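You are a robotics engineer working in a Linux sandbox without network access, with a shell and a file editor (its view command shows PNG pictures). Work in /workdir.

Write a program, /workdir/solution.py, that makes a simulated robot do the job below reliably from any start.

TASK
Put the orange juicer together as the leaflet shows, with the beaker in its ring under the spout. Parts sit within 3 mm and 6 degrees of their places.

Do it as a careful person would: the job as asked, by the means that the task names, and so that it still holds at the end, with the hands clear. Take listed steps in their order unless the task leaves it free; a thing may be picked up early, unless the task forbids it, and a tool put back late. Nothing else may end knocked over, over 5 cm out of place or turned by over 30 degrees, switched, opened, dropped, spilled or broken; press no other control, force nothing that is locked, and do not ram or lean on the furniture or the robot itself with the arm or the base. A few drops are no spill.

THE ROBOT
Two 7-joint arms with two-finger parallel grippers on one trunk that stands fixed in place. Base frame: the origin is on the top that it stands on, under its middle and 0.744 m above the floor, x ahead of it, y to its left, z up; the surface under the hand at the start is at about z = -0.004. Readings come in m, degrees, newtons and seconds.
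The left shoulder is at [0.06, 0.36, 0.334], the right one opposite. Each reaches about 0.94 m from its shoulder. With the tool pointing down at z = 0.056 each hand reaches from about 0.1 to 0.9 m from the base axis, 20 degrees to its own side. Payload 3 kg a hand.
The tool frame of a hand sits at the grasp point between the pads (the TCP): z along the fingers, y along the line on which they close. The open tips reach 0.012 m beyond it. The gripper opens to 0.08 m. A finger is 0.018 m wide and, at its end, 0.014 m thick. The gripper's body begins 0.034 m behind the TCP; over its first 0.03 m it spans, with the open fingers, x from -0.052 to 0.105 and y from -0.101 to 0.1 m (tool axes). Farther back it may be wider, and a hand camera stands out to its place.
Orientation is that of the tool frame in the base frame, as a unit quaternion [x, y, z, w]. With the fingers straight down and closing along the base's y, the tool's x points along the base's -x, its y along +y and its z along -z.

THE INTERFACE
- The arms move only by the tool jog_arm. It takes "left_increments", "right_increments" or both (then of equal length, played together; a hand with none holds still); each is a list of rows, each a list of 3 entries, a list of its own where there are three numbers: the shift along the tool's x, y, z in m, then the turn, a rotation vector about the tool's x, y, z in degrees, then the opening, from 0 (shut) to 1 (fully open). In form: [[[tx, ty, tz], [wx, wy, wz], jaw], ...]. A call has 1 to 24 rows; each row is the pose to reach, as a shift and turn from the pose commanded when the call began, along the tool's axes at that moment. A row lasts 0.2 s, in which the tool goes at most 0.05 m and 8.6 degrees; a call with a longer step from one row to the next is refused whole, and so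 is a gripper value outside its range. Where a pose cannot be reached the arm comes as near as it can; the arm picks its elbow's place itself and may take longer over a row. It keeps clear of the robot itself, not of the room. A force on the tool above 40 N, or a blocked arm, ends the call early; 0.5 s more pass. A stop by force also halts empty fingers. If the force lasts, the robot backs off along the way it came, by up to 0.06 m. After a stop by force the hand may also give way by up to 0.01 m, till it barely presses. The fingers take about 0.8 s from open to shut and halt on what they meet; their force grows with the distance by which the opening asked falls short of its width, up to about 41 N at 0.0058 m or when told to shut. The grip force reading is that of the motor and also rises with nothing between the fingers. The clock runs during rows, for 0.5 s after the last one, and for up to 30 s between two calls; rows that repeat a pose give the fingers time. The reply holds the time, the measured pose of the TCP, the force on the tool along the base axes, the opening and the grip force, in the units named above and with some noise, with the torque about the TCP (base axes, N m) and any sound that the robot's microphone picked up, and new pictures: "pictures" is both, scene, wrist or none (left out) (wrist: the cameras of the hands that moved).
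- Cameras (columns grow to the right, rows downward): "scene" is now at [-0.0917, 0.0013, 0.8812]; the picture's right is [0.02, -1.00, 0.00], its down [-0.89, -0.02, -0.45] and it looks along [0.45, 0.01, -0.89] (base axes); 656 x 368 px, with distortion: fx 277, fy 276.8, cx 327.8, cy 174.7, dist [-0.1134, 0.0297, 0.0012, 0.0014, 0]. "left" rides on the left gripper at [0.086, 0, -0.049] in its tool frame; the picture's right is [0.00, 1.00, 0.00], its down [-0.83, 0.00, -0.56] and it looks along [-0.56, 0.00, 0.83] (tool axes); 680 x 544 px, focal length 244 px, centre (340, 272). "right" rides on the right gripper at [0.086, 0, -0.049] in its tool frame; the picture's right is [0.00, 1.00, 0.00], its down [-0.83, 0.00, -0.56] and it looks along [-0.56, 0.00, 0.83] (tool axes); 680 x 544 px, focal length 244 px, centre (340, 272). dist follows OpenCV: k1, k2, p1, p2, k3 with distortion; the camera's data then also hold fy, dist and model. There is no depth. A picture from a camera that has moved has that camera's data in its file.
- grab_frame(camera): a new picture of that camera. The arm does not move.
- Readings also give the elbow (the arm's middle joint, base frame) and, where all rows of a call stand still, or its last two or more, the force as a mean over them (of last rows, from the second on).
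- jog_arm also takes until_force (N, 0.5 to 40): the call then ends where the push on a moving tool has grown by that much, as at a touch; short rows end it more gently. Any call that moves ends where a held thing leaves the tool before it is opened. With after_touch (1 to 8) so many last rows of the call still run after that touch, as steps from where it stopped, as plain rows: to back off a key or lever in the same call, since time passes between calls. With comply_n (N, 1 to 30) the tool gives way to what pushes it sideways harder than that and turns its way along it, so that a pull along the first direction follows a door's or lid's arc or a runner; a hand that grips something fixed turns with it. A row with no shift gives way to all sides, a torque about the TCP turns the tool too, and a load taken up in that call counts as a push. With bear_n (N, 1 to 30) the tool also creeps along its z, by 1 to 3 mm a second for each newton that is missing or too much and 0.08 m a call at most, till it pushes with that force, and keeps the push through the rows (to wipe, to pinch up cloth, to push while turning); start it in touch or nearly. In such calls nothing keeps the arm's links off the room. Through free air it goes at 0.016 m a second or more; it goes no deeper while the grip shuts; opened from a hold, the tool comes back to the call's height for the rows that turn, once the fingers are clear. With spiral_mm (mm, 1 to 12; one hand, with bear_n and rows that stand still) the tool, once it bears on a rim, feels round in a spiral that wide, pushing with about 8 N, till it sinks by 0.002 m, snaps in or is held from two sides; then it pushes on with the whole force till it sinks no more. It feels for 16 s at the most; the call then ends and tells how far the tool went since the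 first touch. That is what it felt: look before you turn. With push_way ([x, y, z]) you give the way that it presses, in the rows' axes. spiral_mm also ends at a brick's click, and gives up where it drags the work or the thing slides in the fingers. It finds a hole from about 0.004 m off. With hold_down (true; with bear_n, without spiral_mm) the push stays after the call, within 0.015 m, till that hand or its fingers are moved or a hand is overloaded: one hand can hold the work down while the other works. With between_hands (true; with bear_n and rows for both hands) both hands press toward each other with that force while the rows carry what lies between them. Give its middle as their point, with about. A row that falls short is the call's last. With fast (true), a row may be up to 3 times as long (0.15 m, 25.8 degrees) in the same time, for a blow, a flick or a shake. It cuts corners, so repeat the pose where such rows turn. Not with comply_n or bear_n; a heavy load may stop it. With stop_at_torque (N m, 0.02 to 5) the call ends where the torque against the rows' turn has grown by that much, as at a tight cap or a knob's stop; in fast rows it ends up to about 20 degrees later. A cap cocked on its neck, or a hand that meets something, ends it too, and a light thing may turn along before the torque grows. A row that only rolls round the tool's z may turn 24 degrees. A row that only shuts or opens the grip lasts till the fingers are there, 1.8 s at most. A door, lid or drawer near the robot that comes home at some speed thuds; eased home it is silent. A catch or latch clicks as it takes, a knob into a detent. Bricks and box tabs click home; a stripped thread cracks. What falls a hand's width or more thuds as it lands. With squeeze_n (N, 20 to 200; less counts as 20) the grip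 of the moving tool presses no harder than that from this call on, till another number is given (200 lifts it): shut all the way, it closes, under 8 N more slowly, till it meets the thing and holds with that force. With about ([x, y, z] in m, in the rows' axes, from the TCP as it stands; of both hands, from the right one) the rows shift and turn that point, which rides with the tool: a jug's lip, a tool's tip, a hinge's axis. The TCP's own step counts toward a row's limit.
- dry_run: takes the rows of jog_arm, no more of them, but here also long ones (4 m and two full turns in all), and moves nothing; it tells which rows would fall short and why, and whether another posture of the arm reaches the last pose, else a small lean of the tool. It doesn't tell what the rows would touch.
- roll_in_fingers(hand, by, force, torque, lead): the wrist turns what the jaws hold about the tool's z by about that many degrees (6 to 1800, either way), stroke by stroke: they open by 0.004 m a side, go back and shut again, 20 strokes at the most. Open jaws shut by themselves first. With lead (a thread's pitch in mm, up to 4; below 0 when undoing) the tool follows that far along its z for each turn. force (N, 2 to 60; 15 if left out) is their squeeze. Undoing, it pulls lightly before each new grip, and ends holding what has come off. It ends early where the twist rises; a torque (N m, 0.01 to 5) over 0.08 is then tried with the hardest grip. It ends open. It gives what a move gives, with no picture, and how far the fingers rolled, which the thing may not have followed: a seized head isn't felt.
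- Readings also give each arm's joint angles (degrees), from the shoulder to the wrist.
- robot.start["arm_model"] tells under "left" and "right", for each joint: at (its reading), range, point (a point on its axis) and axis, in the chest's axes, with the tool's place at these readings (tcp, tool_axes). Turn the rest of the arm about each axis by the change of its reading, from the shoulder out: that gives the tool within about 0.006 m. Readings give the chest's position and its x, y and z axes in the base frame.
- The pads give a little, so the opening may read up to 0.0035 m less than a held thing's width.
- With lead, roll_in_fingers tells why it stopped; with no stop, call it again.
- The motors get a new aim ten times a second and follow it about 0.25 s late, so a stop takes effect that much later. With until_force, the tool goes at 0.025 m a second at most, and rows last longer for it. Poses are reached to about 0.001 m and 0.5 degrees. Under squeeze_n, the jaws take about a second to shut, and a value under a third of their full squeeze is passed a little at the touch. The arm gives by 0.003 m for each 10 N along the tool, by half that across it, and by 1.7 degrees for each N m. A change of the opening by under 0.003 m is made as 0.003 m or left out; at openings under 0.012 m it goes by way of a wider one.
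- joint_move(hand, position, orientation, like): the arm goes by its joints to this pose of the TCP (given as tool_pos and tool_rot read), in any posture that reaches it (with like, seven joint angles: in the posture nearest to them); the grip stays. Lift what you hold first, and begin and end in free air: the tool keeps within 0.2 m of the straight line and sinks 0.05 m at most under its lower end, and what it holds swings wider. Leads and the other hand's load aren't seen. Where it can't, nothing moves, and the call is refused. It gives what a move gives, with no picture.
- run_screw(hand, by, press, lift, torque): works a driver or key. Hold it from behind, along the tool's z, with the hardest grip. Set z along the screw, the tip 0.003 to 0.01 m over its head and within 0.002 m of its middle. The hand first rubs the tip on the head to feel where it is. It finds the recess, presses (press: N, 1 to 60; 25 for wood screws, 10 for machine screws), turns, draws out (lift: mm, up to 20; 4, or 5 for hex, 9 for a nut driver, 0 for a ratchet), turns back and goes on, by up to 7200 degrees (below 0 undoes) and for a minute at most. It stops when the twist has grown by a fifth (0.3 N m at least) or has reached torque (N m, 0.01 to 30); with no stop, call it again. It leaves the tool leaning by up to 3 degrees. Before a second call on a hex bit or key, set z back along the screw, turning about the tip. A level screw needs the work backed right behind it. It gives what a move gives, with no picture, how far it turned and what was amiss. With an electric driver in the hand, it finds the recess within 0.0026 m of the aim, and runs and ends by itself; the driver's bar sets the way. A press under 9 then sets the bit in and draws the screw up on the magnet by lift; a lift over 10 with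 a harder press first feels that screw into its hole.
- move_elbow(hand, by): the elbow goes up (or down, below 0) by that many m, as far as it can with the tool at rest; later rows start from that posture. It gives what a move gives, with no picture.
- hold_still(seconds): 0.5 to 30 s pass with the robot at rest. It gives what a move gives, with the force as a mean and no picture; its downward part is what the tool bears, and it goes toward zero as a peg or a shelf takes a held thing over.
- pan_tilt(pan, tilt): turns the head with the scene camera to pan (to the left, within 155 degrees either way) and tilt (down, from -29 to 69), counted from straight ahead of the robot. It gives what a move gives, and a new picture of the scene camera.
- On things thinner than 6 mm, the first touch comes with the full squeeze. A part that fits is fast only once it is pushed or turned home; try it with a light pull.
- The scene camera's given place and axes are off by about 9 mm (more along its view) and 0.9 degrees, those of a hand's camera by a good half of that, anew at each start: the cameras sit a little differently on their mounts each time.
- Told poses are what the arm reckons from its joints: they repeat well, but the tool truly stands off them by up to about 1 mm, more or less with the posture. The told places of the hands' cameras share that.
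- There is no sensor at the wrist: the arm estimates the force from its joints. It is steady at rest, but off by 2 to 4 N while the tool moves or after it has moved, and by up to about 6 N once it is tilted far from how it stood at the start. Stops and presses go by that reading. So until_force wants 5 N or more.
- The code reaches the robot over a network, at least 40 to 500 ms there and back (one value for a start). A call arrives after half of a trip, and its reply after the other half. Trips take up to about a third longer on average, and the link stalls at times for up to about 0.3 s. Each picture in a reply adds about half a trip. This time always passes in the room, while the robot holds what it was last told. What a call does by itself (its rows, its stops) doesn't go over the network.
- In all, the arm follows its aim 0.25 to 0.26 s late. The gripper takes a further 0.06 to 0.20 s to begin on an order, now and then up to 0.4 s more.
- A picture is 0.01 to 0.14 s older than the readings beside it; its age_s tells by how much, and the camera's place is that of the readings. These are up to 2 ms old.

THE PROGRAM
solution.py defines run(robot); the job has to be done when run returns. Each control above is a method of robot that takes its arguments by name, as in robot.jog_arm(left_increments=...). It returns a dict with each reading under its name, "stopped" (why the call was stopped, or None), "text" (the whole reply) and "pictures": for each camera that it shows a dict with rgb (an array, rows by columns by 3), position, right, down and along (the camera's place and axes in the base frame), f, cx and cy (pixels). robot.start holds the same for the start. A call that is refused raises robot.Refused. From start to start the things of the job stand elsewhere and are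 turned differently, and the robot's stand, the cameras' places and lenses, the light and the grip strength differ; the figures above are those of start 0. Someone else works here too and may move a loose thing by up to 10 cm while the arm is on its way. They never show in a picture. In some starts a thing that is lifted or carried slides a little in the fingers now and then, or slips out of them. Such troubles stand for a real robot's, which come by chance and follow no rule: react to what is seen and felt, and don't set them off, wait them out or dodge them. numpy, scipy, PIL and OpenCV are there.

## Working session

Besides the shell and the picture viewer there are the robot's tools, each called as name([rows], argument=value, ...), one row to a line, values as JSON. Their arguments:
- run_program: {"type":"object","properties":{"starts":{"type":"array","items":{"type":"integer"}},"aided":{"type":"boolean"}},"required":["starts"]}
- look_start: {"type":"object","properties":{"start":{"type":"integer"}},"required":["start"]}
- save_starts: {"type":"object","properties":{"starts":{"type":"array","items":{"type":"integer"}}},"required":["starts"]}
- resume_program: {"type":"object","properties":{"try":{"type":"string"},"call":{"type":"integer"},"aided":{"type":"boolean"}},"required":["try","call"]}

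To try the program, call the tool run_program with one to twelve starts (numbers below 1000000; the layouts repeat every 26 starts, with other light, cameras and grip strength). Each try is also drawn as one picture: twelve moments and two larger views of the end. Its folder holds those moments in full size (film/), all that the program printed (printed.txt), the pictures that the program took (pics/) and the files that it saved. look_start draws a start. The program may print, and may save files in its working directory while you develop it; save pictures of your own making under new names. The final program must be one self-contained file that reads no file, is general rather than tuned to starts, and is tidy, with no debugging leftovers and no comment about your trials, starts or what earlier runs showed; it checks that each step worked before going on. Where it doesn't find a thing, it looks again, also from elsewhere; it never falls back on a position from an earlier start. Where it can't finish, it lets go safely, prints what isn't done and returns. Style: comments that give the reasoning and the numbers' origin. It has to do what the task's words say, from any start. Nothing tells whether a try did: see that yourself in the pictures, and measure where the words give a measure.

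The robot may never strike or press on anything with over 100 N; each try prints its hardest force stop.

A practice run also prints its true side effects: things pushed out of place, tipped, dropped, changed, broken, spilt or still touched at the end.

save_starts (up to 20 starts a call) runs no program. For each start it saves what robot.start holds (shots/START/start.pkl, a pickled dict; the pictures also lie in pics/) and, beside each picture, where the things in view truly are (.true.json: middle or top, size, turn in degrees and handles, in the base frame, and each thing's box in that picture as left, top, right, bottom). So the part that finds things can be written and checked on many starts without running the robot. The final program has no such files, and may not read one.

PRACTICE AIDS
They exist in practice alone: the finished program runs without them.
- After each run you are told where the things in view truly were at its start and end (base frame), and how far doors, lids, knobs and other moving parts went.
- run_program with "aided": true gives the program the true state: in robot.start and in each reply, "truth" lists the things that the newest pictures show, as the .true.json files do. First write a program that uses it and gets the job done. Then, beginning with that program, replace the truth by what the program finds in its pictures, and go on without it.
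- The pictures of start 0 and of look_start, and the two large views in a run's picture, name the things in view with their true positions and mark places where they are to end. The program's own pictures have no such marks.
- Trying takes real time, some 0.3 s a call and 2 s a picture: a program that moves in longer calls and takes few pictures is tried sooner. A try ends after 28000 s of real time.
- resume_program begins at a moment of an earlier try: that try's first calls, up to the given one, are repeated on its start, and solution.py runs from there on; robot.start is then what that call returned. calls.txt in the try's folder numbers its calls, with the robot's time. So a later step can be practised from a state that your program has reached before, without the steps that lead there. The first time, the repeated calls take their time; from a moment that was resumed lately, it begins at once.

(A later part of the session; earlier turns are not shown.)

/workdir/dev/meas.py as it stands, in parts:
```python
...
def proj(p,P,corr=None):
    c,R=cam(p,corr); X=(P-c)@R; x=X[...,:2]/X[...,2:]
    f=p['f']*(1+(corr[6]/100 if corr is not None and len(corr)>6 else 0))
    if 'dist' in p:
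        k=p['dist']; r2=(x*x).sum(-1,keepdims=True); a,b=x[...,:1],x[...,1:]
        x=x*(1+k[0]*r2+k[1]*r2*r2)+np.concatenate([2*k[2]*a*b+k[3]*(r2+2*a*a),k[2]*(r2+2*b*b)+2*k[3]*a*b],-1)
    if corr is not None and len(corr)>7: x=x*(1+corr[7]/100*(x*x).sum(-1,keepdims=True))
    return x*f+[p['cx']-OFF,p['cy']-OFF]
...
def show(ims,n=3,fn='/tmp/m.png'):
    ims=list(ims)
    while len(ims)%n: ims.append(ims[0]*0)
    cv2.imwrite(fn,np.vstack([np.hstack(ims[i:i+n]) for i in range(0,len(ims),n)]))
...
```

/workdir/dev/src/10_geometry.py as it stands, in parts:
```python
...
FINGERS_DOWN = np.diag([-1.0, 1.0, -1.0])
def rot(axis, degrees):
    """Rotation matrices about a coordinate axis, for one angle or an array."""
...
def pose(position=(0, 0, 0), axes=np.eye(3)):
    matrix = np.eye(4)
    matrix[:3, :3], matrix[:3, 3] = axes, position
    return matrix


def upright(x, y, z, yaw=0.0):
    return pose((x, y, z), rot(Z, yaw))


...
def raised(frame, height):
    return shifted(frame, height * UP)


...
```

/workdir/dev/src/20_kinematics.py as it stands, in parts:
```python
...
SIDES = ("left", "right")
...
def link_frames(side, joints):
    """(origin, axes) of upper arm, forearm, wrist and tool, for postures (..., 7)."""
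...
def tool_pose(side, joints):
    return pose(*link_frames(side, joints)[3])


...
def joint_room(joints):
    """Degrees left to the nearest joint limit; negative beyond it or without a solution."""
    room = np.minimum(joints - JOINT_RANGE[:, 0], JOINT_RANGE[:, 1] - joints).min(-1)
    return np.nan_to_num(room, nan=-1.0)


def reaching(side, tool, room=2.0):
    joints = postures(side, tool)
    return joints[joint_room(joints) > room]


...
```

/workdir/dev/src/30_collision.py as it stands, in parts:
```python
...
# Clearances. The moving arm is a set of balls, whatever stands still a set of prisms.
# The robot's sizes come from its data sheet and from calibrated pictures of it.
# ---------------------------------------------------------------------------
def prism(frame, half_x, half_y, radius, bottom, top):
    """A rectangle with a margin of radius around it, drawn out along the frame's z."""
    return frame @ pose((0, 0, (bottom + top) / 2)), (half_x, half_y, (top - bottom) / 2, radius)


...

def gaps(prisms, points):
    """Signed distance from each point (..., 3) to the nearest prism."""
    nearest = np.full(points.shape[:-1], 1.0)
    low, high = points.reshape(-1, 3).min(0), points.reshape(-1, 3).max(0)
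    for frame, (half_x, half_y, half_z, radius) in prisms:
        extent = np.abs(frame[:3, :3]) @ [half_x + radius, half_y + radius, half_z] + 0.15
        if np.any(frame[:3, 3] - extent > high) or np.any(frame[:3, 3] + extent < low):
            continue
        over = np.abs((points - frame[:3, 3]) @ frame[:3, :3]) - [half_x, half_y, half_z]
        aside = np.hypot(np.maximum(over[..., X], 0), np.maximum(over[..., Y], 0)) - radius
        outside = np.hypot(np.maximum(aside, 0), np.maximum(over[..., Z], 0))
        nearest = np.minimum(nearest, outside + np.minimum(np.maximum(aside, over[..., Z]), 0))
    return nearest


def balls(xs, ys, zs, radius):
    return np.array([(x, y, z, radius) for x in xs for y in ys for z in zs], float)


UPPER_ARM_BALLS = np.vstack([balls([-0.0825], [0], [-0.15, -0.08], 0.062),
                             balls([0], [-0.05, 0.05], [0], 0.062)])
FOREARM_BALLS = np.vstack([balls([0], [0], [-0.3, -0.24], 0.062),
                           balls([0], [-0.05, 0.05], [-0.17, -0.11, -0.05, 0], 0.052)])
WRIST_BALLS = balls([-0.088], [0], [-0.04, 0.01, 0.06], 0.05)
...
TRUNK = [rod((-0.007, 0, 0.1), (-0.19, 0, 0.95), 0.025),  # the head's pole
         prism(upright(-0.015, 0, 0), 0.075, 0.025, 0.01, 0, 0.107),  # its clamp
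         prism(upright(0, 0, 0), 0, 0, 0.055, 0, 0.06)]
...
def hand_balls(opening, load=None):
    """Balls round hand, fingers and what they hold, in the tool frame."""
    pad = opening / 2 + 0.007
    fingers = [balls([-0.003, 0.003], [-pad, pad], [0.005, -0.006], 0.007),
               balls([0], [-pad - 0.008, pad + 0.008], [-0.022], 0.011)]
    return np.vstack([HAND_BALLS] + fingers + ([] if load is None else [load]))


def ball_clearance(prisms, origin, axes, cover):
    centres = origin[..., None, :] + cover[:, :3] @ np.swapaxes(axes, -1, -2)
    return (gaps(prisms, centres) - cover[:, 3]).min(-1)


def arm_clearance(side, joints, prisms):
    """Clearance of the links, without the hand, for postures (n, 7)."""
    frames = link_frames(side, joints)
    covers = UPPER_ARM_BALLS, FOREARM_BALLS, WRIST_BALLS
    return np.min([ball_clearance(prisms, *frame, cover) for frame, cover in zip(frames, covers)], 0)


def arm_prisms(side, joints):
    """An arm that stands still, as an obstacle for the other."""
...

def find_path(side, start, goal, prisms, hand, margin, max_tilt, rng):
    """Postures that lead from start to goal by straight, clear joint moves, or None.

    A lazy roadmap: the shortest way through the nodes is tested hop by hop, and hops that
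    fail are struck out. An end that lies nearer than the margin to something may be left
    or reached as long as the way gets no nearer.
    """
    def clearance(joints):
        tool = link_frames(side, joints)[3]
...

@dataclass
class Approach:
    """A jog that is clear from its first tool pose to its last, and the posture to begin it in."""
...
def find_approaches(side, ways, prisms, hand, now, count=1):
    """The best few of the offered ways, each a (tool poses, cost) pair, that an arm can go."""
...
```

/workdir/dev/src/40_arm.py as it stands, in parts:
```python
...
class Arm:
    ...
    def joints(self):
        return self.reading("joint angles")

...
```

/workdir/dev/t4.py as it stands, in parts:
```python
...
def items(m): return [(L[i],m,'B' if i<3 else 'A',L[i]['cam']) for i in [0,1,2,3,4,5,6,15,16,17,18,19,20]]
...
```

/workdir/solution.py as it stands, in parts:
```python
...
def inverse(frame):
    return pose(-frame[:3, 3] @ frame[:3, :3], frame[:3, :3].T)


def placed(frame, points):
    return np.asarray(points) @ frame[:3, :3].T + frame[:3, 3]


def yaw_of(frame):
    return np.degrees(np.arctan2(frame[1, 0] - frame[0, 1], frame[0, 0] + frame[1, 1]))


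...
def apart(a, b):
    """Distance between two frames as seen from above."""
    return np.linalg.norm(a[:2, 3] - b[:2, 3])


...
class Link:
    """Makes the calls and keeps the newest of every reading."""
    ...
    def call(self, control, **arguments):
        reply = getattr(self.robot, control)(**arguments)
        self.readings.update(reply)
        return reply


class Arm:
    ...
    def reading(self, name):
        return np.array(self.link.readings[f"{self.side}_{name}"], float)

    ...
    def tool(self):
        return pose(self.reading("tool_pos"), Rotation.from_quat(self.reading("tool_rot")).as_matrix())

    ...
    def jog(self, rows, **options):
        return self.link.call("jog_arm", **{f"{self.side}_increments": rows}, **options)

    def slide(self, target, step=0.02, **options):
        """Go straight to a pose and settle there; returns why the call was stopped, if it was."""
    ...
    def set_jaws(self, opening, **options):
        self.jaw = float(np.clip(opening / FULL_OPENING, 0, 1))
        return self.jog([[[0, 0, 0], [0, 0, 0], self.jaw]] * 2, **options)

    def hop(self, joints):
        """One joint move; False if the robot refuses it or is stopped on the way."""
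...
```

View /workdir/runs/008_start22/film.png

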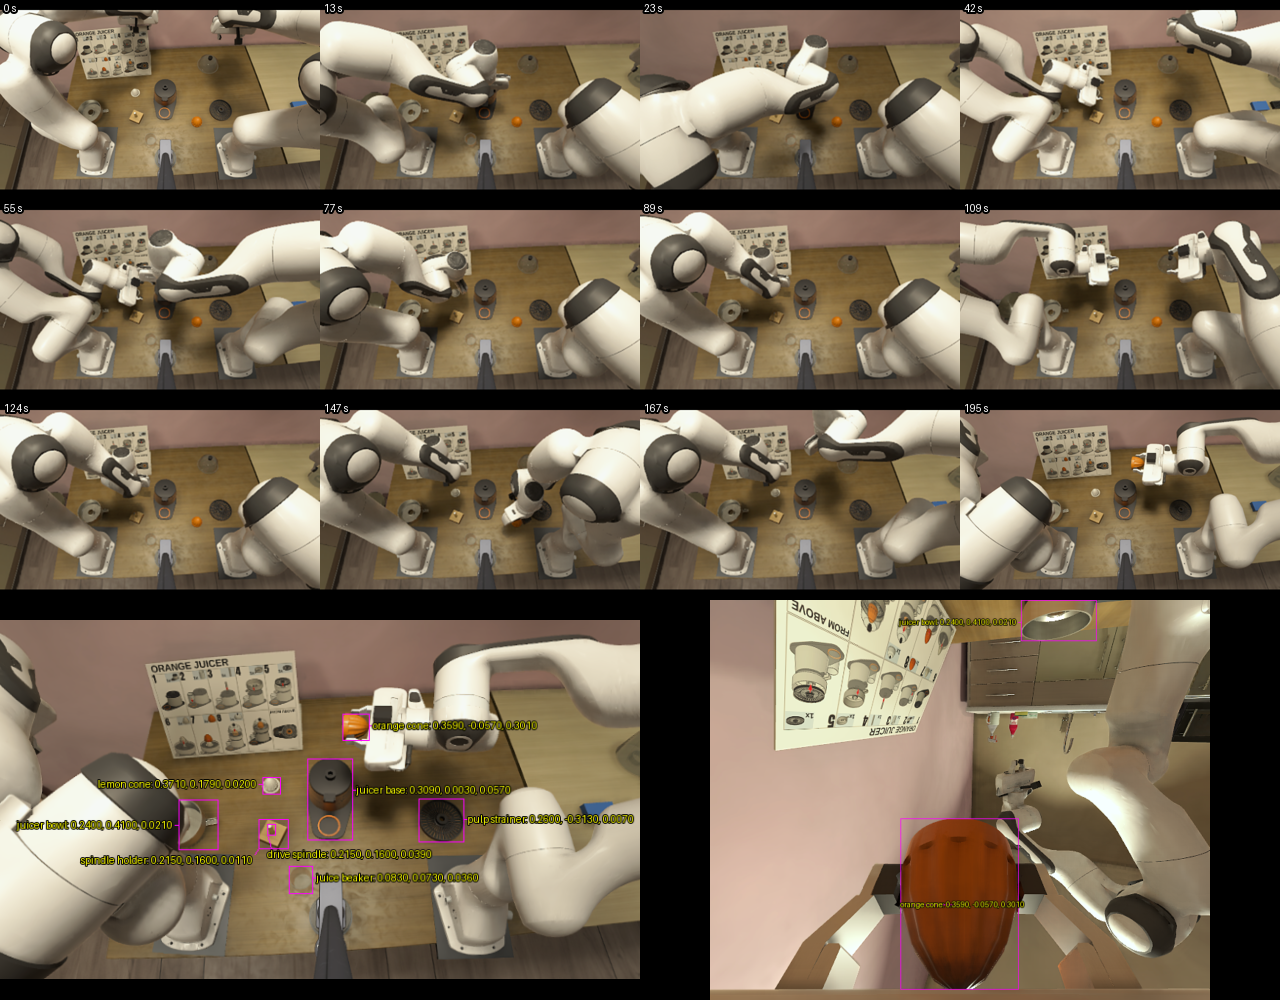

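```bash
cd /workdir/dev; cat mont.py; python - <<'E'
from meas import *
L=pickle.load(open('../runs/008_start22/log.pkl','rb'))
ims=[]
for i in (15,16,21,22):
    im=L[i]['rgb'][...,::-1]; im=cv2.resize(im[272-90:272+90,340-100:340+100],None,fx=3,fy=3,interpolation=cv2.INTER_CUBIC); ims.append(((im/255.)**0.7*255).astype(np.uint8))
show(ims,2)
E
```

```text
import pickle,cv2,numpy as np,sys
L=pickle.load(open(sys.argv[1],'rb')); ix=[int(a) for a in sys.argv[2:]]
ims=[]
for i in ix:
    im=L[i]['rgb'][...,::-1]
    if im.shape[0]!=544: im=cv2.copyMakeBorder(im,0,544-im.shape[0],0,680-im.shape[1],0)
    im=np.ascontiguousarray(((im/255.)**0.7*255).astype(np.uint8)); cv2.putText(im,str(i),(5,20),0,0.7,(0,255,255),2); ims.append(im)
while len(ims)%3: ims.append(ims[0]*0)
cv2.imwrite('/tmp/m.png',np.vstack([np.hstack(ims[i:i+3]) for i in range(0,len(ims),3)]))
```

View /tmp/m.png

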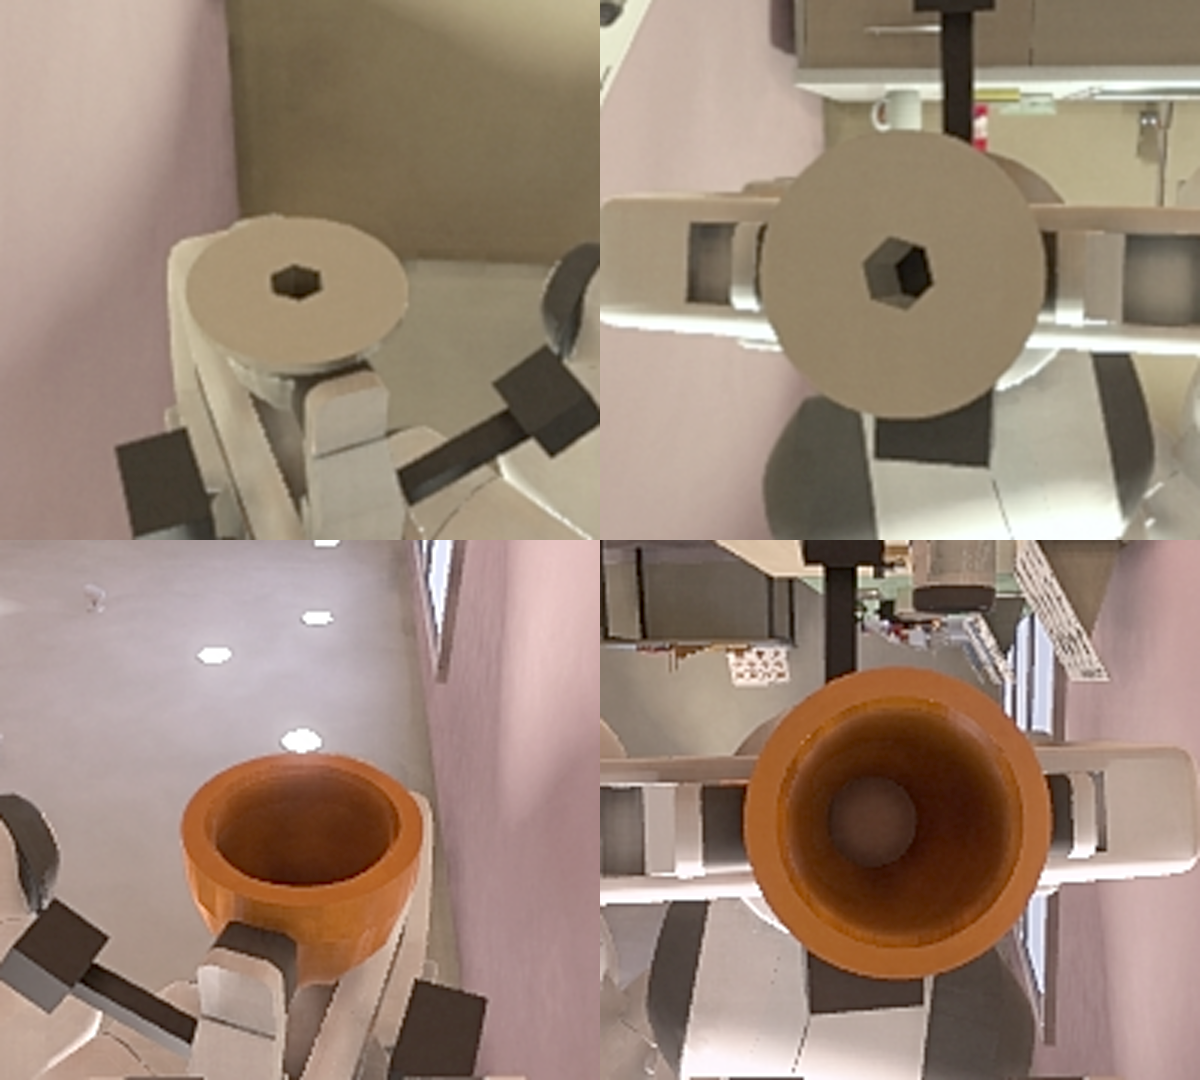

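```bash
cd /workdir/dev; python - <<'E'
from meas import *
ims=[]
for s in range(26):
    p=pickle.load(open(f'../shots/{s}/start.pkl','rb'))['pictures']['scene']
    im=p['rgb'][...,::-1].copy()
    for y in (-0.9,0.9):
        u=proj(p,np.array([[x,y,0] for x in (0,0.2,0.4)]))
        for a in u: cv2.circle(im,tuple(a.astype(int)),4,(0,255,0),-1)
    im=cv2.resize(im,(328,184),interpolation=cv2.INTER_AREA); cv2.putText(im,str(s),(3,15),0,0.5,(0,255,255),1); ims.append(im)
show(ims,5)
E
```

```text
(no output)
```

View /tmp/m.png

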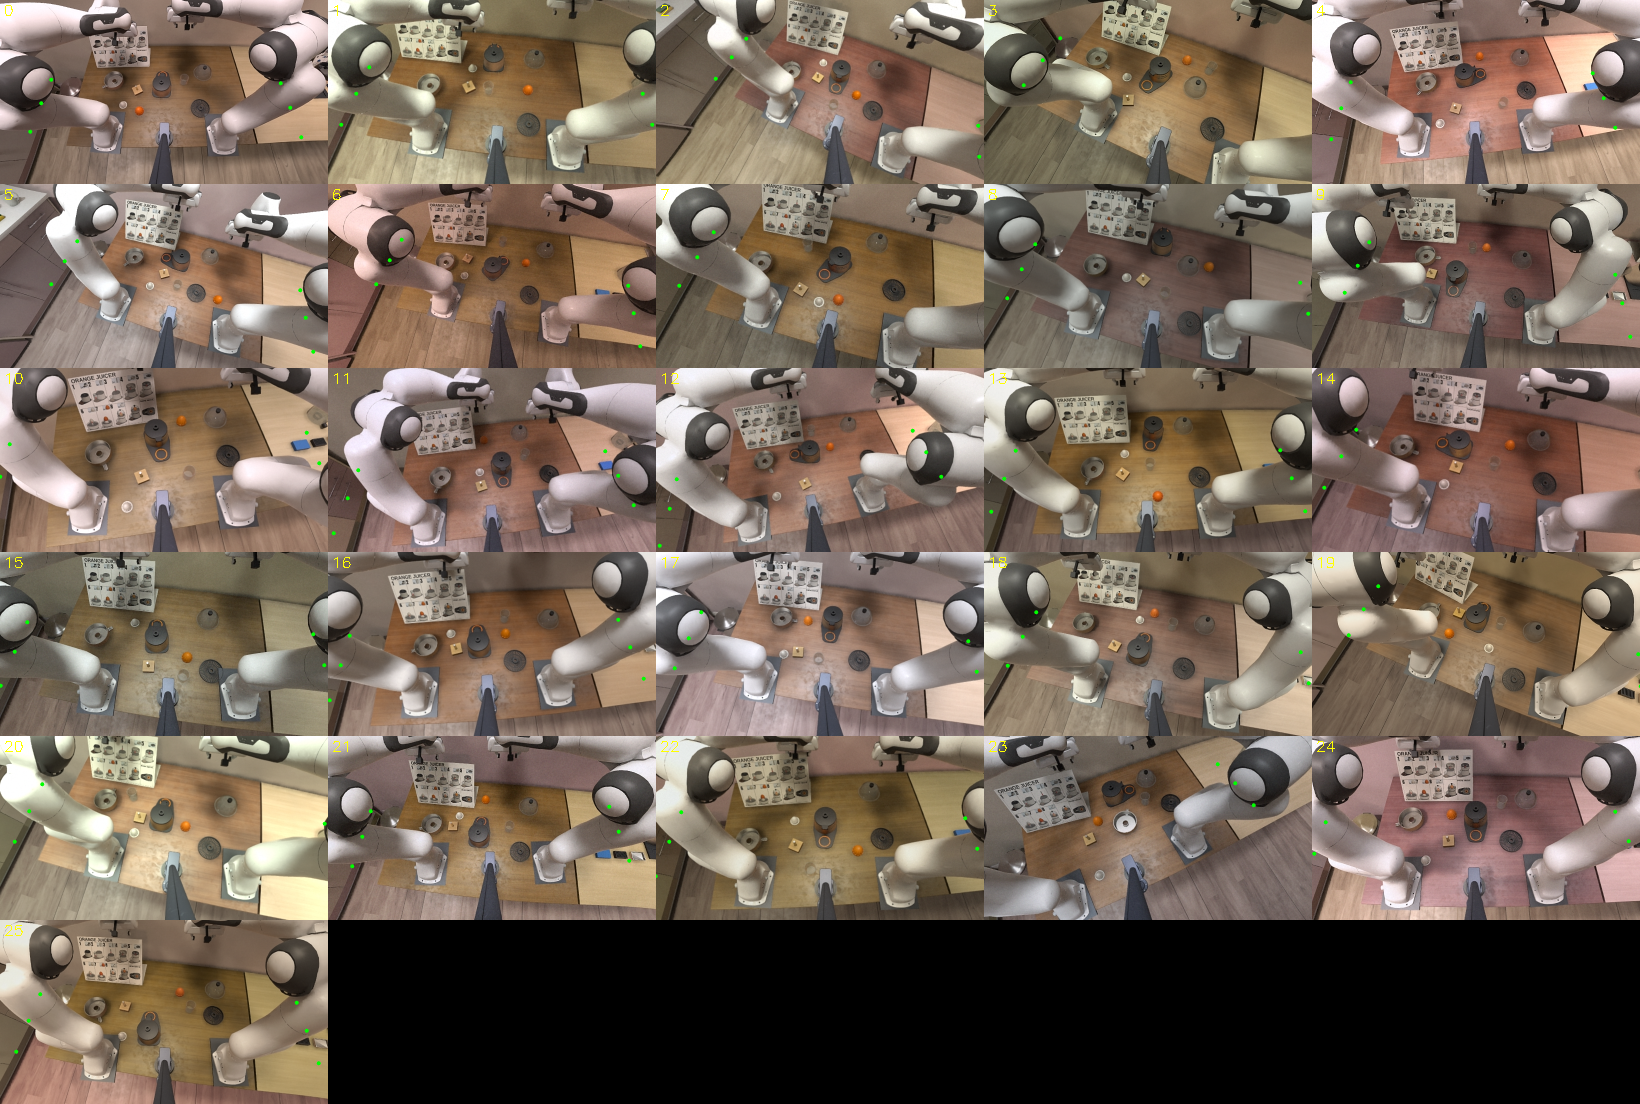

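```bash
cd /workdir/dev; cat > /tmp/t.py <<'E'
exec(''.join(open(f'/workdir/dev/src/{f}').read() for f in ('10_geometry.py','20_kinematics.py','30_collision.py')))
np.set_printoptions(precision=3,suppress=True,linewidth=200)
a=np.array([29.2,0.5,-3.5,159.3,12.8,13.8,15.]); b=np.array([50.,-2,-57,171,-97,9,3])
J=np.linspace(a,b,8); F=link_frames('left',J)
print(F[3][0]); print(ball_clearance(TRUNK,*F[3],hand_balls(0.025)))
for f,c in zip(F,(UPPER_ARM_BALLS, FOREARM_BALLS, WRIST_BALLS)): print(ball_clearance(TRUNK,*f,c))
for q in ([20,-31,53,160,-154,-4,34],[31,-13,59,164,-153,-26,20],[-32,-12,83,159,-152,-25,70],[-67.5,-10.4,150.7,166.1,-133.1,-6.9,-7.9]):
    F=link_frames('left',np.array([q],float)); print(q,ball_clearance(TRUNK,*F[3],hand_balls(0.08)),[ball_clearance(TRUNK,*f,c) for f,c in zip(F,(UPPER_ARM_BALLS, FOREARM_BALLS, WRIST_BALLS))])
E
python /tmp/t.py; grep -n -i "refus\|no way" ../runs/00*/printed.txt | cut -c1-300
```

```text
[[0.428 0.192 0.121]
 [0.427 0.217 0.116]
 [0.421 0.24  0.11 ]
 [0.41  0.261 0.103]
 [0.394 0.281 0.096]
 [0.374 0.299 0.088]
 [0.35  0.315 0.081]
 [0.322 0.33  0.074]]
[0.228 0.209 0.194 0.181 0.171 0.159 0.119 0.079]
[0.058 0.058 0.058 0.058 0.058 0.058 0.058 0.058]
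[0.141 0.142 0.121 0.1   0.081 0.064 0.051 0.043]
[0.294 0.284 0.27  0.251 0.228 0.201 0.172 0.141]
[20, -31, 53, 160, -154, -4, 34] [0.115] [array([0.037]), array([0.085]), array([0.09])]
[31, -13, 59, 164, -153, -26, 20] [0.039] [array([0.054]), array([0.024]), array([0.08])]
[-32, -12, 83, 159, -152, -25, 70] [0.055] [array([0.054]), array([0.128]), array([0.109])]
[-67.5, -10.4, 150.7, 166.1, -133.1, -6.9, -7.9] [0.033] [array([0.055]), array([0.051]), array([0.082])]
../runs/006_start22/printed.txt:31:refused right [ 60.   8.  23. 150.  -8.  23.  91.] it found no way there; nothing moved
../runs/006_start22/printed.txt:32:refused right [-10. -25. 110. 149.  -1.  27. 103.] it found no way there; nothing moved
../runs/006_start22/printed.txt:37:refused right [ 93.  18. -40. 162. 150. -14. -37.] it found no way there; nothing moved
../runs/006_start22/printed.txt:44:refused left [  85.  -68.  -89.  165.  151.   13. -157.] it found no way there; nothing moved
../runs/008_start22/printed.txt:11:refused left [ 29.2   0.5  -3.5 159.3  12.8  13.8  15. ] [ 50.  -2. -57. 171. -97.   9.   3.]
```

```bash
cd /workdir/dev; python - <<'E'
s=open('src/30_collision.py').read()
i=s.index('def gaps('); j=s.index('def balls(')
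s=s[:i]+'''def gaps(prisms, points):
    """Signed distance from each point (..., 3) to the nearest prism."""
    frames, sizes = (np.array(column, np.float32) for column in zip(*prisms))
    flat = points.reshape(-1, 3).astype(np.float32)
    over = [np.abs(flat @ frames[:, :3, k].T - (frames[:, :3, k] * frames[:, :3, 3]).sum(1)) - sizes[:, k]
            for k in (X, Y, Z)]
    aside = np.sqrt(np.maximum(over[X], 0) ** 2 + np.maximum(over[Y], 0) ** 2) - sizes[:, 3]
    outside = np.sqrt(np.maximum(aside, 0) ** 2 + np.maximum(over[Z], 0) ** 2)
    return (outside + np.minimum(np.maximum(aside, over[Z]), 0)).min(1).reshape(points.shape[:-1])


'''+s[j:]
i=s.index('def ball_clearance('); j=s.index('def arm_clearance(')
s=s[:i]+'''def ball_centres(origin, axes, cover):
    return origin[..., None, :] + cover[:, :3] @ np.swapaxes(axes, -1, -2)


def ball_clearance(prisms, origin, axes, cover):
    return (gaps(prisms, ball_centres(origin, axes, cover)) - cover[:, 3]).min(-1)


'''+s[j:]
i=s.index('def find_path('); j=s.index('@dataclass\nclass Approach')
s=s[:i]+'''class Router:
    """Finds straight joint moves that lead from one posture to another through free air.

    The arm keeps a margin from everything, and the hand stays above a floor height. An end
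    that breaks these rules may be left or reached on a slope that leads out of the breach.
    """
    MARGIN = 0.03
    WEIGHTS = np.array([1, 1.5, 1, 1, 0.7, 0.7, 0.4])  # how far each joint swings the arm

    def __init__(self, side, start, goal, prisms, hand, floor, max_tilt, rng):
        self.side, self.prisms, self.hand, self.floor, self.rng = side, prisms, hand, floor, rng
        self.ends = np.array([start, goal])
        self.end_places, self.end_gaps, self.end_lows, end_tilts = self.measure(self.ends)
        self.max_tilt = max(max_tilt, end_tilts.max() + 10)
        self.room = min(joint_room(self.ends).min() - 0.1, 7)

    def measure(self, joints):
        tcp, axes = link_frames(self.side, joints)[3]
        centres = ball_centres(tcp, axes, self.hand)
        gap = np.minimum((gaps(self.prisms, centres) - self.hand[:, 3]).min(-1),
                         arm_clearance(self.side, joints, self.prisms))
        lowest = (centres[..., Z] - self.hand[:, 3]).min(-1)
        return tcp, gap, lowest, np.degrees(np.arccos(np.clip(-axes[:, 2, 2], -1, 1)))

    def allowed(self, joints):
        tcp, gap, lowest, tilt = self.measure(joints)
        away = np.linalg.norm(tcp[:, None] - self.end_places, axis=2)
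        # Beyond 125 degrees of the sixth joint the hand folds back on the forearm.
        return ((gap >= np.minimum((self.end_gaps - 0.002 + 0.15 * away).min(1), self.MARGIN))
                & (lowest >= np.minimum((self.end_lows - 0.015 + 0.3 * away).min(1), self.floor))
                & (tilt <= self.max_tilt) & (joint_room(joints) >= self.room) & (joints[:, 5] < 125))

    def line(self, a, b):
        return np.linspace(a, b, 3 + int(self.length(a, b) / 2.5))

    def length(self, a, b):
        return np.linalg.norm((a - b) * self.WEIGHTS, axis=-1)

    def clear(self, a, b):
        return self.allowed(self.line(a, b)).all()

    def grow(self, tree, target, reach):
        """Extend a tree of ways toward a posture; returns the new way, or None if it is stuck."""
        way = tree[self.length(np.array([way[-1] for way in tree]), target).argmin()]
        share = min(reach / (self.length(way[-1], target) + 1e-9), 1)
        line = self.line(way[-1], way[-1] + share * (target - way[-1]))
        free = np.cumprod(self.allowed(line)).sum()
        if free < min(len(line), 6):
            return None
        tree.append(way + [line[-1 if free == len(line) else free - 3]])
        return tree[-1]

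    def search(self):
        """RRT-connect: trees from both ends grow toward random postures and toward each other."""
        start, goal = self.ends
        trees = [[start]], [[goal]]
        for turn in range(1200):
            own = turn % 2
            if turn < 8:
                above = reaching(self.side, raised(tool_pose(self.side, self.ends[own]), 0.05 * (1 + turn // 2)))
                target = above[self.length(above, self.ends[own]).argmin()] if len(above) else self.ends[own]
            else:
                target = (start + self.rng.uniform(-0.1, 1.1, 7) * (goal - start)
                          + self.rng.normal(size=7) * 25 * self.rng.uniform(0.3, 1.5 + turn / 400)
                          + self.rng.uniform() * np.array([0, -25, 0, -25, 0, 30, 0]))
            way = self.grow(trees[own], target, 70)
            back = way and self.grow(trees[1 - own], way[-1], np.inf)
            if back and self.length(back[-1], way[-1]) < 1e-6:
                return (way + back[-2::-1])[::1 - 2 * own]
        return None

    def tighten(self, way):
        """Drop the corners that can be cut, and pull the others in."""
        for _ in range(12):
            k = 1
            while k < len(way) - 1:
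                if self.clear(way[k - 1], way[k + 1]):
                    del way[k]
                    continue
                aim = way[k - 1] + self.rng.uniform() * (way[k + 1] - way[k - 1])
                moved = way[k] + self.rng.uniform(0, 0.8, 7) * (aim - way[k])
                if self.clear(way[k - 1], moved) and self.clear(moved, way[k + 1]):
                    way[k] = moved
                k += 1
        return way

    def split(self, a, b):
        """joint_move refuses to sink 0.05 m or stray 0.2 m from the straight line; stay well within."""
        tcp = link_frames(self.side, self.line(a, b))[3][0]
        stray = np.linalg.norm(tcp - np.linspace(tcp[0], tcp[-1], len(tcp)), axis=1).max()
        if stray < 0.12 and tcp[:, Z].min() > min(tcp[0, Z], tcp[-1, Z]) - 0.03:
            return [b]
        return self.split(a, (a + b) / 2) + self.split((a + b) / 2, b)

    def route(self):
        """The postures to hop to, or None."""
        way = list(self.ends) if self.clear(*self.ends) else self.search()
        if way is None:
            return None
        way = self.tighten(way)
        return [hop for a, b in zip(way, way[1:]) for hop in self.split(a, b)]


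'''+s[j:]
open('src/30_collision.py','w').write(s)
E
cat > p1.py <<'E'
import time,json,pickle,sys,glob
exec(''.join(open(f'/workdir/dev/src/{f}').read() for f in ('10_geometry.py','20_kinematics.py','30_collision.py')))
np.set_printoptions(precision=0,suppress=True,linewidth=200)
def dn(yaw,pitch=0): return rot(Z,yaw)@FINGERS_DOWN@rot(Y,pitch)
PARK={'left':np.array([-70.,-5,0,120,0,65,0]),'right':np.array([-70.,-5,0,120,0,65,0])}
print([tool_pose(s,PARK[s])[:3,3]*1000 for s in SIDES])
rng=np.random.default_rng(0)
print(open(glob.glob('../shots/0/pics/*scene*true.json')[0]).read()[:400])
E
python p1.py; ls ../shots/0 ../shots/0/pics
```

```text
[array([240., 854., 361.]), array([ 240., -854.,  361.])]
{"time_s": 0.0, "things": [{"name": "juicer base", "centre": [0.372, 0.024, 0.054], "size": [0.132, 0.212, 0.116], "yaw": 88.0, "tilt": 0, "foot_top_z": [-0.004, 0.112], "box": [304, 143, 343, 196]}, {"name": "juice beaker", "centre": [0.39, -0.131, 0.034], "size": [0.058, 0.057, 0.075], "yaw": 159.0, "tilt": 0, "foot_top_z": [-0.004, 0.071], "box": [360, 148, 378, 170]}, {"name": "drive spindle",
../shots/0:
pics
start.pkl

../shots/0/pics:
000_left.json
000_left.png
000_left.true.json
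000_right.json
000_right.png
000_right.true.json
000_scene.json
000_scene.png
000_scene.true.json
```

```bash
cd /workdir/dev; cat > truths.py <<'E'
import json,glob,pickle
T={}
for s in range(26):
    d={}
    for f in glob.glob(f'../shots/{s}/pics/*true.json'):
        for t in json.load(open(f))['things']: d[t['name']]=t
    if 'spindle holder' not in d and 'drive spindle' in d:
        t=dict(d['drive spindle']); t['name']='spindle holder'; t['size']=[.06,.06,.024]; t['centre']=t['centre'][:2]+[t['foot_top_z'][0]+0.007]; d['spindle holder']=t
    T[s]=d
    if len(d)<10: print(s,set(T[0])-set(d))
pickle.dump(T,open('truths.pkl','wb'))
E
python truths.py
cat > p1.py <<'E'
import time,json,pickle,sys,glob
exec(''.join(open(f'/workdir/dev/src/{f}').read() for f in ('10_geometry.py','20_kinematics.py','30_collision.py')))
np.set_printoptions(precision=0,suppress=True,linewidth=200)
def dn(yaw,pitch=0): return rot(Z,yaw)@FINGERS_DOWN@rot(Y,pitch)
PARK=np.array([-70.,-5,0,120,0,65,0])
T=pickle.load(open('truths.pkl','rb')); rng=np.random.default_rng(0)
P={'juice beaker':(0.029,0.075,0.070,0.076,0.012,0.06),'drive spindle':(0.007,0.07,0.055,0.04,0.095,0.055),'juicer bowl':(0.069,0.045,0.036,0.03,0.100,0.085),'pulp strainer':(0.063,0.016,0.018,0.055,0.128,0.06),'lemon cone':(0.027,0.043,0.016,0.065,0.144,0.05),'orange cone':(0.029,0.054,0.023,0.08,0.147,0.06),'dust cover':(0.069,0.088,0.083,0.05,0.145,0.075)}
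for L in range(26):
    tr=T[L]; tz=tr['juicer base']['foot_top_z'][0]; F={}
    for n,t in tr.items():
        F[n]=upright(*t['centre'][:2],t['foot_top_z'][0] if n!='spindle holder' else tz,t['yaw'])@pose((0,{'juicer base':0.04,'juicer bowl':0.0155}.get(n,0),0))
    def prisms(side,skip):
        o=TRUNK+arm_prisms('left' if side=='right' else 'right',PARK)+[prism(upright(0,0,0),2,2,0,-0.1,tz-0.004)]
        b=F['juicer base']; o+=[prism(b,0,0,0.066,0,0.1),prism(b,0,0,0.014,0,0.116),prism(b@pose((0,-0.068,0)),0.016,0.012,0,0,0.112),prism(b@pose((0,-0.1,0)),0,0.01,0.04,0,0.015)]
        o+=[prism(F['spindle holder'],.03,.03,0,0,.024),prism(F['leaflet']@pose((0,-0.0963,0.005),rot(X,-30)),.21,.003,0,0,.3)]
        o+=[prism(F[n],0,0,P[n][0],0,P[n][1]) for n in P if n!=skip and n in F]
        return o
    out=[]
    for n,(r,h,gz,w,seat,lift) in P.items():
        if n not in F: continue
        b=F['juicer base']; goal=b@pose((0,-0.1089*(n=='juice beaker'),seat)); res={}
        for s in SIDES:
            pr=prisms(s,n)
            if n=='juicer bowl': Gs=[[upright(0,0,0,a)@pose((0,0.067,gz),dn(f))] for a in range(-135,136,15) for f in (0,180)]
            else: Gs=[[pose((0,0,gz),dn(y)) for y in range(0,360,60 if n=='drive spindle' else 15)]]
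            best=(99,None,None); anyp=anyq=99
            for G in Gs:
                off=upright(0,0,0,90)
                if n=='juicer bowl': off=np.eye(4)
                p=find_approaches(s,[([raised(F[n]@off@g,0.06),F[n]@off@g],0) for g in G],pr,hand_balls(w),PARK)
                q=find_approaches(s,[([raised(goal@off@g,lift),goal@off@g],0) for g in G],pr,hand_balls(w),PARK)
                if p: anyp=min(anyp,p[0].cost)
                if q: anyq=min(anyq,q[0].cost)
                if p and q and p[0].cost+q[0].cost<best[0]: best=(p[0].cost+q[0].cost,p[0],q[0])
            res[s]=best+(anyp,anyq)
        s=min(res,key=lambda s:res[s][0]); c,p,q,_,_=res[s]
        if p is None: out.append(f"{n[-6:]}:RELAY "+' '.join(f'{k[0]}{v[3]:.0f}/{v[4]:.0f}' for k,v in res.items()))
        else:
            t=time.time(); hs=[Router(s,a,b_,prisms(s,n),hand_balls(w),tz+0.13,60,rng).route() for a,b_ in((PARK,p.joints),(p.joints,q.joints),(q.joints,PARK))]
            out.append(f"{n[-6:]}:{s[0]} {p.cost:.1f}{'*' if abs(p.joints[4])>70 else ''} {q.cost:.1f}{'*' if abs(q.joints[4])>70 else ''} {''.join(str(len(h)) if h else 'X' for h in hs)}"+(f' {time.time()-t:.0f}s' if time.time()-t>2 else ''))
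        F[n]=goal
    print(L,' | '.join(out),flush=True)
E
time python p1.py
```

```text
9 {'lemon cone'}
0 beaker:r 0.4 1.6 222 | pindle:r 1.2 0.5 312 | r bowl:l 0.3 1.4 122 | rainer:RELAY l2/99 r3/99 | n cone:RELAY l4/99 r3/99 | e cone:r 1.4 1.3 332 |  cover:r 0.3 1.1 212
1 beaker:l 0.5 1.8 223 | pindle:r 0.9 0.4 212 | r bowl:l 1.3* 1.2 322 | rainer:RELAY l2/99 r2/99 | n cone:RELAY l2/99 r3/99 | e cone:l 1.5 1.1 323 |  cover:r 0.3 1.0 212
2 beaker:r 0.7 1.6 323 | pindle:r 1.4 0.4 312 | r bowl:l 1.4* 1.3 322 | rainer:RELAY l2/99 r2/99 | n cone:RELAY l1/99 r3/99 | e cone:r 1.1 1.1 332 |  cover:r 0.3 1.0 212
3 beaker:r 0.4 1.8 222 | pindle:RELAY l99/0 r99/1 | r bowl:l 0.4 1.2 122 | rainer:RELAY l2/99 r4/99 | n cone:RELAY l2/99 r3/99 | e cone:l 1.3 1.1 322 |  cover:l 0.4 0.9 312
4 beaker:l 0.5 1.7 323 | pindle:r 0.6 0.4 312 | r bowl:r 1.2 1.3 312 | rainer:RELAY l3/99 r2/99 | n cone:RELAY l5/99 r3/99 | e cone:r 1.3 1.1 232 |  cover:r 0.2 1.0 112
5 beaker:l 0.5 1.5 223 | pindle:r 0.7 0.4 312 | r bowl:l 0.3 1.3 123 | rainer:RELAY l2/99 r2/99 | n cone:r 1.9 1.7 322 | e cone:l 2.5 1.1 322 |  cover:r 0.3 1.1 212
6 beaker:l 0.4 1.6 323 | pindle:r 1.5 0.5 312 | r bowl:l 1.7* 1.3 222 | rainer:RELAY l2/99 r2/99 | n cone:RELAY l4/99 r3/99 | e cone:r 1.0 1.2 322 |  cover:r 0.2 1.2 212
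7 beaker:l 0.3 2.6 234 | pindle:r 0.8 0.5 312 | r bowl:l 1.3* 1.3 332 | rainer:RELAY l2/99 r2/99 | n cone:RELAY l3/99 r2/99 | e cone:r 1.3 1.2 342 |  cover:r 0.3 1.3 212
8 beaker:l 0.6 2.0 223 | pindle:r 0.6 0.4 212 | r bowl:l 1.4* 1.1 222 | rainer:RELAY l2/99 r4/99 | n cone:RELAY l2/99 r2/99 | e cone:r 1.8 1.1 222 |  cover:r 0.3 1.0 212
9 beaker:r 0.6 1.7 222 | pindle:RELAY l99/99 r99/1 | r bowl:r 2.4 1.4 632 3s | rainer:RELAY l2/99 r3/99 | e cone:r 1.3 1.3 222 |  cover:r 0.3 1.1 212
10 beaker:l 0.6 1.6 323 | pindle:r 0.7 0.5 312 | r bowl:r 1.3 1.2 322 | rainer:RELAY l3/99 r2/99 | n cone:RELAY l4/99 r3/99 | e cone:r 1.0 1.2 332 |  cover:r 0.2 1.6 112
11 beaker:l 1.2 1.6 323 | pindle:r 0.7 0.5 212 | r bowl:r 1.2 1.3 312 | rainer:RELAY l4/99 r2/99 | n cone:RELAY l1/99 r2/99 | e cone:l 2.0 1.2 522 |  cover:r 0.2 1.0 212
12 beaker:r 1.0 1.7 222 | pindle:r 0.7 0.8 212 | r bowl:l 0.3 1.3 223 | rainer:RELAY l99/99 r2/99 | n cone:RELAY l4/99 r2/99 | e cone:r 1.0 1.1 232 |  cover:r 0.2 0.9 112
13 beaker:l 0.5 1.5 323 | pindle:r 0.6 0.3 212 | r bowl:r 1.2 1.1 322 | rainer:RELAY l3/99 r3/99 | n cone:l 1.4 1.7 223 | e cone:l 1.8 1.1 323 |  cover:r 0.3 0.9 212
14 beaker:r 0.5 2.7 223 | pindle:r 1.7 0.5 312 | r bowl:l 0.4 1.7 122 | rainer:RELAY l2/99 r2/99 | n cone:RELAY l4/99 r2/99 | e cone:r 1.0 1.2 332 |  cover:r 0.3 1.0 212
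15 beaker:l 1.6 1.6 323 | pindle:r 0.7 0.5 312 | r bowl:l 1.3* 1.3 322 | rainer:RELAY l3/99 r4/99 | n cone:RELAY l1/99 r2/99 | e cone:l 1.2 1.3 322 |  cover:r 0.3 1.6 212
16 beaker:r 0.4 1.6 222 | pindle:r 1.5 0.5 312 | r bowl:r 1.3 1.4 312 | rainer:RELAY l2/99 r2/99 | n cone:l 2.2 1.8 332 | e cone:l 1.3 1.2 322 |  cover:r 0.9 1.1 112
17 beaker:r 0.6 1.6 223 | pindle:r 0.7 0.4 212 | r bowl:l 0.2 1.2 123 | rainer:RELAY l2/99 r2/99 | n cone:r 3.0 1.7 322 | e cone:l 1.0 1.1 332 |  cover:r 0.3 1.0 222
18 beaker:r 0.4 1.6 222 | pindle:r 1.3 0.5 312 | r bowl:l 0.3 2.3 123 | rainer:RELAY l2/99 r2/99 | n cone:r 2.3 1.8 322 | e cone:r 1.6 1.2 222 |  cover:r 0.3 1.1 212
19 beaker:l 0.6 1.6 323 | pindle:r 2.5 0.5 322 | r bowl:l 1.5* 1.4 222 | rainer:RELAY l2/99 r3/99 | n cone:RELAY l2/99 r2/99 | e cone:l 4.4* 2.5 XX3 3s |  cover:l 0.8 1.8 223
20 beaker:r 1.5 1.6 322 | pindle:r 1.9 0.5 222 | r bowl:l 1.4* 1.5 322 | rainer:RELAY l2/99 r3/99 | n cone:RELAY l4/99 r3/99 | e cone:r 1.1 1.3 232 |  cover:r 0.5 1.4 212
21 beaker:l 0.5 1.7 323 | pindle:r 1.0 0.6 312 | r bowl:l 1.8* 1.5 332 | rainer:RELAY l2/99 r4/99 | n cone:RELAY l3/99 r2/99 | e cone:r 1.3 1.6 222 |  cover:r 1.0 1.1 212
22 beaker:r 2.1 1.6 423 | pindle:r 0.7 0.5 212 | r bowl:l 1.4* 1.4 332 | rainer:RELAY l2/99 r2/99 | n cone:RELAY l2/99 r2/99 | e cone:l 1.4 1.2 322 |  cover:r 0.2 1.1 212
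23 beaker:l 1.1 2.4 323 | pindle:r 0.7 0.3 312 | r bowl:r 0.5 1.2 322 | rainer:RELAY l4/99 r2/99 | n cone:r 2.0 1.6 322 | e cone:l 1.0 1.1 323 |  cover:r 0.2 1.0 112
24 beaker:r 0.4 1.6 223 | pindle:r 0.6 0.4 212 | r bowl:l 0.4 1.2 212 | rainer:RELAY l2/99 r2/99 | n cone:RELAY l99/2 r99/2 | e cone:l 1.0 1.2 322 |  cover:r 0.2 1.1 112
25 beaker:r 1.3 1.7 322 | pindle:r 1.3 0.6 212 | r bowl:l 1.4* 2.3 343 | rainer:RELAY l2/99 r2/99 | n cone:RELAY l5/99 r99/99 | e cone:r 1.0 1.3 222 |  cover:r 0.2 1.1 112
real	0m55.840s
user	0m54.645s
sys	0m1.332s
```

```bash
cd /workdir/dev; cat > xaid.py <<'E'
import pickle
np.set_printoptions(precision=4,suppress=True,linewidth=200)
def dn(yaw,pitch=0): return rot(Z,yaw)@FINGERS_DOWN@rot(Y,pitch)
def viewpose(target,yaw,pitch,dist):
    R=dn(yaw,pitch); return pose(np.array(target)-R@np.array([-0.5623,0,0.8269])*dist-R@[0.086,0,-0.049],R)
PARK=np.array([-70.,-5,0,120,0,65,0])
PP={'juice beaker':(0.029,0.075,0.070,0.076,0.012,0.06),'drive spindle':(0.007,0.07,0.055,0.04,0.095,0.055),'juicer bowl':(0.069,0.045,0.036,0.03,0.100,0.085),'pulp strainer':(0.063,0.016,0.018,0.055,0.128,0.06),'lemon cone':(0.027,0.043,0.016,0.06,0.144,0.05),'orange cone':(0.029,0.054,0.023,0.075,0.147,0.06),'dust cover':(0.069,0.088,0.083,0.05,0.145,0.075)}
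class Aid:
    def __init__(s,robot):
        s.link=Link(robot); s.A={k:Arm(s.link,k) for k in SIDES}; s.rng=np.random.default_rng(0); s.truth={}; s.log=[]; s.upd(); s.done=[]
    def upd(s):
        for t in s.link.readings.get('truth',[]): s.truth[t['name']]=t
    def F(s,n):
        t=s.truth[n]; return upright(*t['centre'][:2],t['foot_top_z'][0],t['yaw'])@pose((0,{'juicer base':0.04,'juicer bowl':0.0155}.get(n,0),0))
    def look(s,cam,tag):
        s.link.call('hold_still',seconds=0.5)
        p=dict(s.link.call('grab_frame',camera=cam)['pictures'][cam]); s.upd(); p.update(tag=tag,cam=cam,**{k:v for k,v in s.link.readings.items() if k not in('pictures','text')}); s.log.append(p)
        pickle.dump(s.log,open('log.pkl','wb')) if len(s.log)%10==0 else 0
    def other(s,a): return s.A['left' if a.side=='right' else 'right']
    def prisms(s,a,skip=None):
        b=s.F('juicer base'); tz=b[2,3]; ob=s.other(a)
        o=TRUNK+arm_prisms(ob.side,ob.joints)+[prism(upright(0,0,0),2,2,0,-0.1,tz-0.004),prism(upright(1.2,0,0),0.5,2,0,0,1)]
        o+=[prism(b,0,0,0.066,0,0.1),prism(b,0,0,0.014,0,0.116),prism(b@pose((0,-0.068,0)),0.016,0.012,0,0,0.112),prism(b@pose((0,-0.1,0)),0,0.01,0.04,0,0.015)]
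        o+=[prism(s.F('leaflet')@pose((0,-0.0963,0.005),rot(X,-30)),.21,.003,0,0,.3)]
        if 'spindle holder' in s.truth: o+=[prism(s.F('spindle holder'),.03,.03,0,0,.024)]
        o+=[prism(s.F(n),0,0,PP[n][0],0,PP[n][1]) for n in PP if n!=skip and n in s.truth and not(n=='juicer bowl' and n in s.done and skip)]
        return o
    def travel(s,a,q,load=None,skip=None,tilt=60):
        for _ in range(3):
            path=Router(a.side,a.joints,q,s.prisms(a,skip),hand_balls(a.width,load),0.13,tilt,s.rng).route()
            if path is None: print('no path',a.side,a.joints,q.round()); continue
            for h in path:
                q0=a.joints
                if not a.hop(h): print('refused',a.side,q0,h.round()); break
                if np.abs(a.joints-h).max()>8: print('off',q0,h.round(),a.joints)
            else: return True
        return False
    def goto(s,a,tools,load=None,skip=None):
        for ap in find_approaches(a.side,[([t],0) for t in tools],s.prisms(a,skip),hand_balls(a.width,load),a.joints,3):
            if s.travel(a,ap.joints,load,skip): return True
        print('goto failed',a.side); return False
    def rep(s,a,tag,ref):
        t=s.link.readings['text']; print('  ',tag,'d',((a.tool-ref)[:3,3]*1000).round(1),'yaw',round(yaw_of(a.tool@inverse(ref)),1),'F',a.reading('force'),a.reading('wrist_torque'),'w',a.width,'|',s.link.readings.get('stopped'),'|',[l for l in t.split('\n') if not l.startswith(('left_','right_','chest','head','time','truth'))][:3])
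E
cat > x5.py <<'E'
def run(robot):
    s=Aid(robot); A=s.A
    for a in A.values(): s.travel(a,PARK)
    s.look('scene','scene')
    for a in A.values():
        c=s.F('juicer base')[:3,3]+[0,0,0.07]
        for yaw,pitch,d in ((0,0,0.25),(70,0,0.25),(-70,0,0.25),(0,25,0.23)):
            if s.goto(a,[viewpose(c,yaw*(1 if a.side=='right' else -1),pitch,d)]): s.look(a.side,'base')
        s.travel(a,PARK)
    for n,(r,h,gz,w,seat,lift) in PP.items():
        def goal():
            return s.F('juicer base')@pose((0,-0.1089*(n=='juice beaker'),seat))
        best=(99,)
        if n=='juicer bowl': Gs=[[upright(0,0,0,a)@pose((0,0.067,gz),dn(f))] for a in range(-135,136,15) for f in (0,180)]
        else: Gs=[[upright(0,0,0,90)@pose((0,0,gz),dn(y)) for y in range(0,360,60 if n in('drive spindle','lemon cone') else 15)]]
        for a in A.values():
            for G in Gs:
                p=find_approaches(a.side,[([raised(s.F(n)@g,0.06),s.F(n)@g],0) for g in G],s.prisms(a,n),hand_balls(w),PARK)
                q=find_approaches(a.side,[([raised(goal()@g,lift),goal()@g],0) for g in G],s.prisms(a,n),hand_balls(w),PARK)
                if p and q and p[0].cost+q[0].cost<best[0]: best=(p[0].cost+q[0].cost,a,G,p[0])
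        if len(best)==1: print('cannot',n); break
        _,a,G,p=best; b=s.other(a); print(n,a.side,p.joints.round())
        a.set_jaws(w); s.travel(a,p.joints); s.look(a.side,n+' hover'); a.slide(p.tools[1],until_force=10); s.rep(a,'down',p.tools[1]); s.look(a.side,n+' open')
        a.set_jaws(0,squeeze_n=30); s.rep(a,'shut',p.tools[1]); a.slide(p.tools[0]); s.look(a.side,n+' held'); s.rep(a,'up',p.tools[0])
        load=balls([0],[0],[gz-0.01],0.012+r*0.6); sg=1 if a.side=='left' else -1
        if n=='juicer bowl': load=np.array([[*placed(inverse(G[0]),[0,0,0.03]),0.06]])
        if n not in('juice beaker','lemon cone','orange cone'):
            ctr=np.array([0.40,0.0,0.36]); 
            if n=='juicer bowl': tools=[upright(*ctr,y)@G[0] for y in range(0,360,30)]; tools=[t for t in tools if (t[1,3]-ctr[1])*sg>0.04]
            else: tools=[pose(ctr+[0,0,gz],dn(y)) for y in (0,)]
            if s.goto(a,tools,load,n):
                d=0.11+r
                for pt in (-60,-105):
                    if s.goto(b,[viewpose(ctr+[0,0,0.02],y*sg,pt,dd) for y in (70,50,90,110) for dd in (d,d+0.03,d+0.06)],None,n): s.look(b.side,n+f' {pt}')
                s.travel(b,PARK,None,n)
        for k in range(3):
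            g0=goal(); q=find_approaches(a.side,[([raised(g0@g,lift),g0@g],0) for g in G],s.prisms(a,n),hand_balls(w),a.joints)[0]
            s.travel(a,q.joints,load,n); s.look(a.side,n+' over')
            if apart(goal(),g0)<0.002: break
            print('moved')
        T=q.tools[1]; a.slide(raised(T,lift-0.015)); s.look(a.side,n+' near')
        if apart(goal(),g0)>0.002: print('moved late'); break
        a.slide(raised(T,-0.04),step=0.005,until_force=6); s.rep(a,'touch',T); s.look(a.side,n+' touch')
        if n in('drive spindle','pulp strainer','lemon cone'):
            a.jog([[[0,0,0],[0,0,0],0]]*10,bear_n=10,spiral_mm=3); s.rep(a,'spiral',T)
        if n=='lemon cone':
            a.jog([[[0,0,0],[0,0,y],0] for y in np.linspace(0,60,24)],bear_n=8); s.rep(a,'twist',T)
        a.jog([[[0,0,0],[0,0,0],0]]*12,bear_n=12); s.rep(a,'press',T); s.look(a.side,n+' pressed')
        a.set_jaws(w); s.rep(a,'open',T); a.slide(raised(a.tool,0.04)); s.look(a.side,n+' left'); print('   ',s.truth[n],s.truth['juicer base'])
        s.done.append(n); s.travel(a,PARK,None,n); s.look('scene',n+' scene')
    pickle.dump(s.log,open('log.pkl','wb'))
E
cat src/[1-4]0_*.py xaid.py x5.py > ../solution.py
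```

```text
(no output)
```

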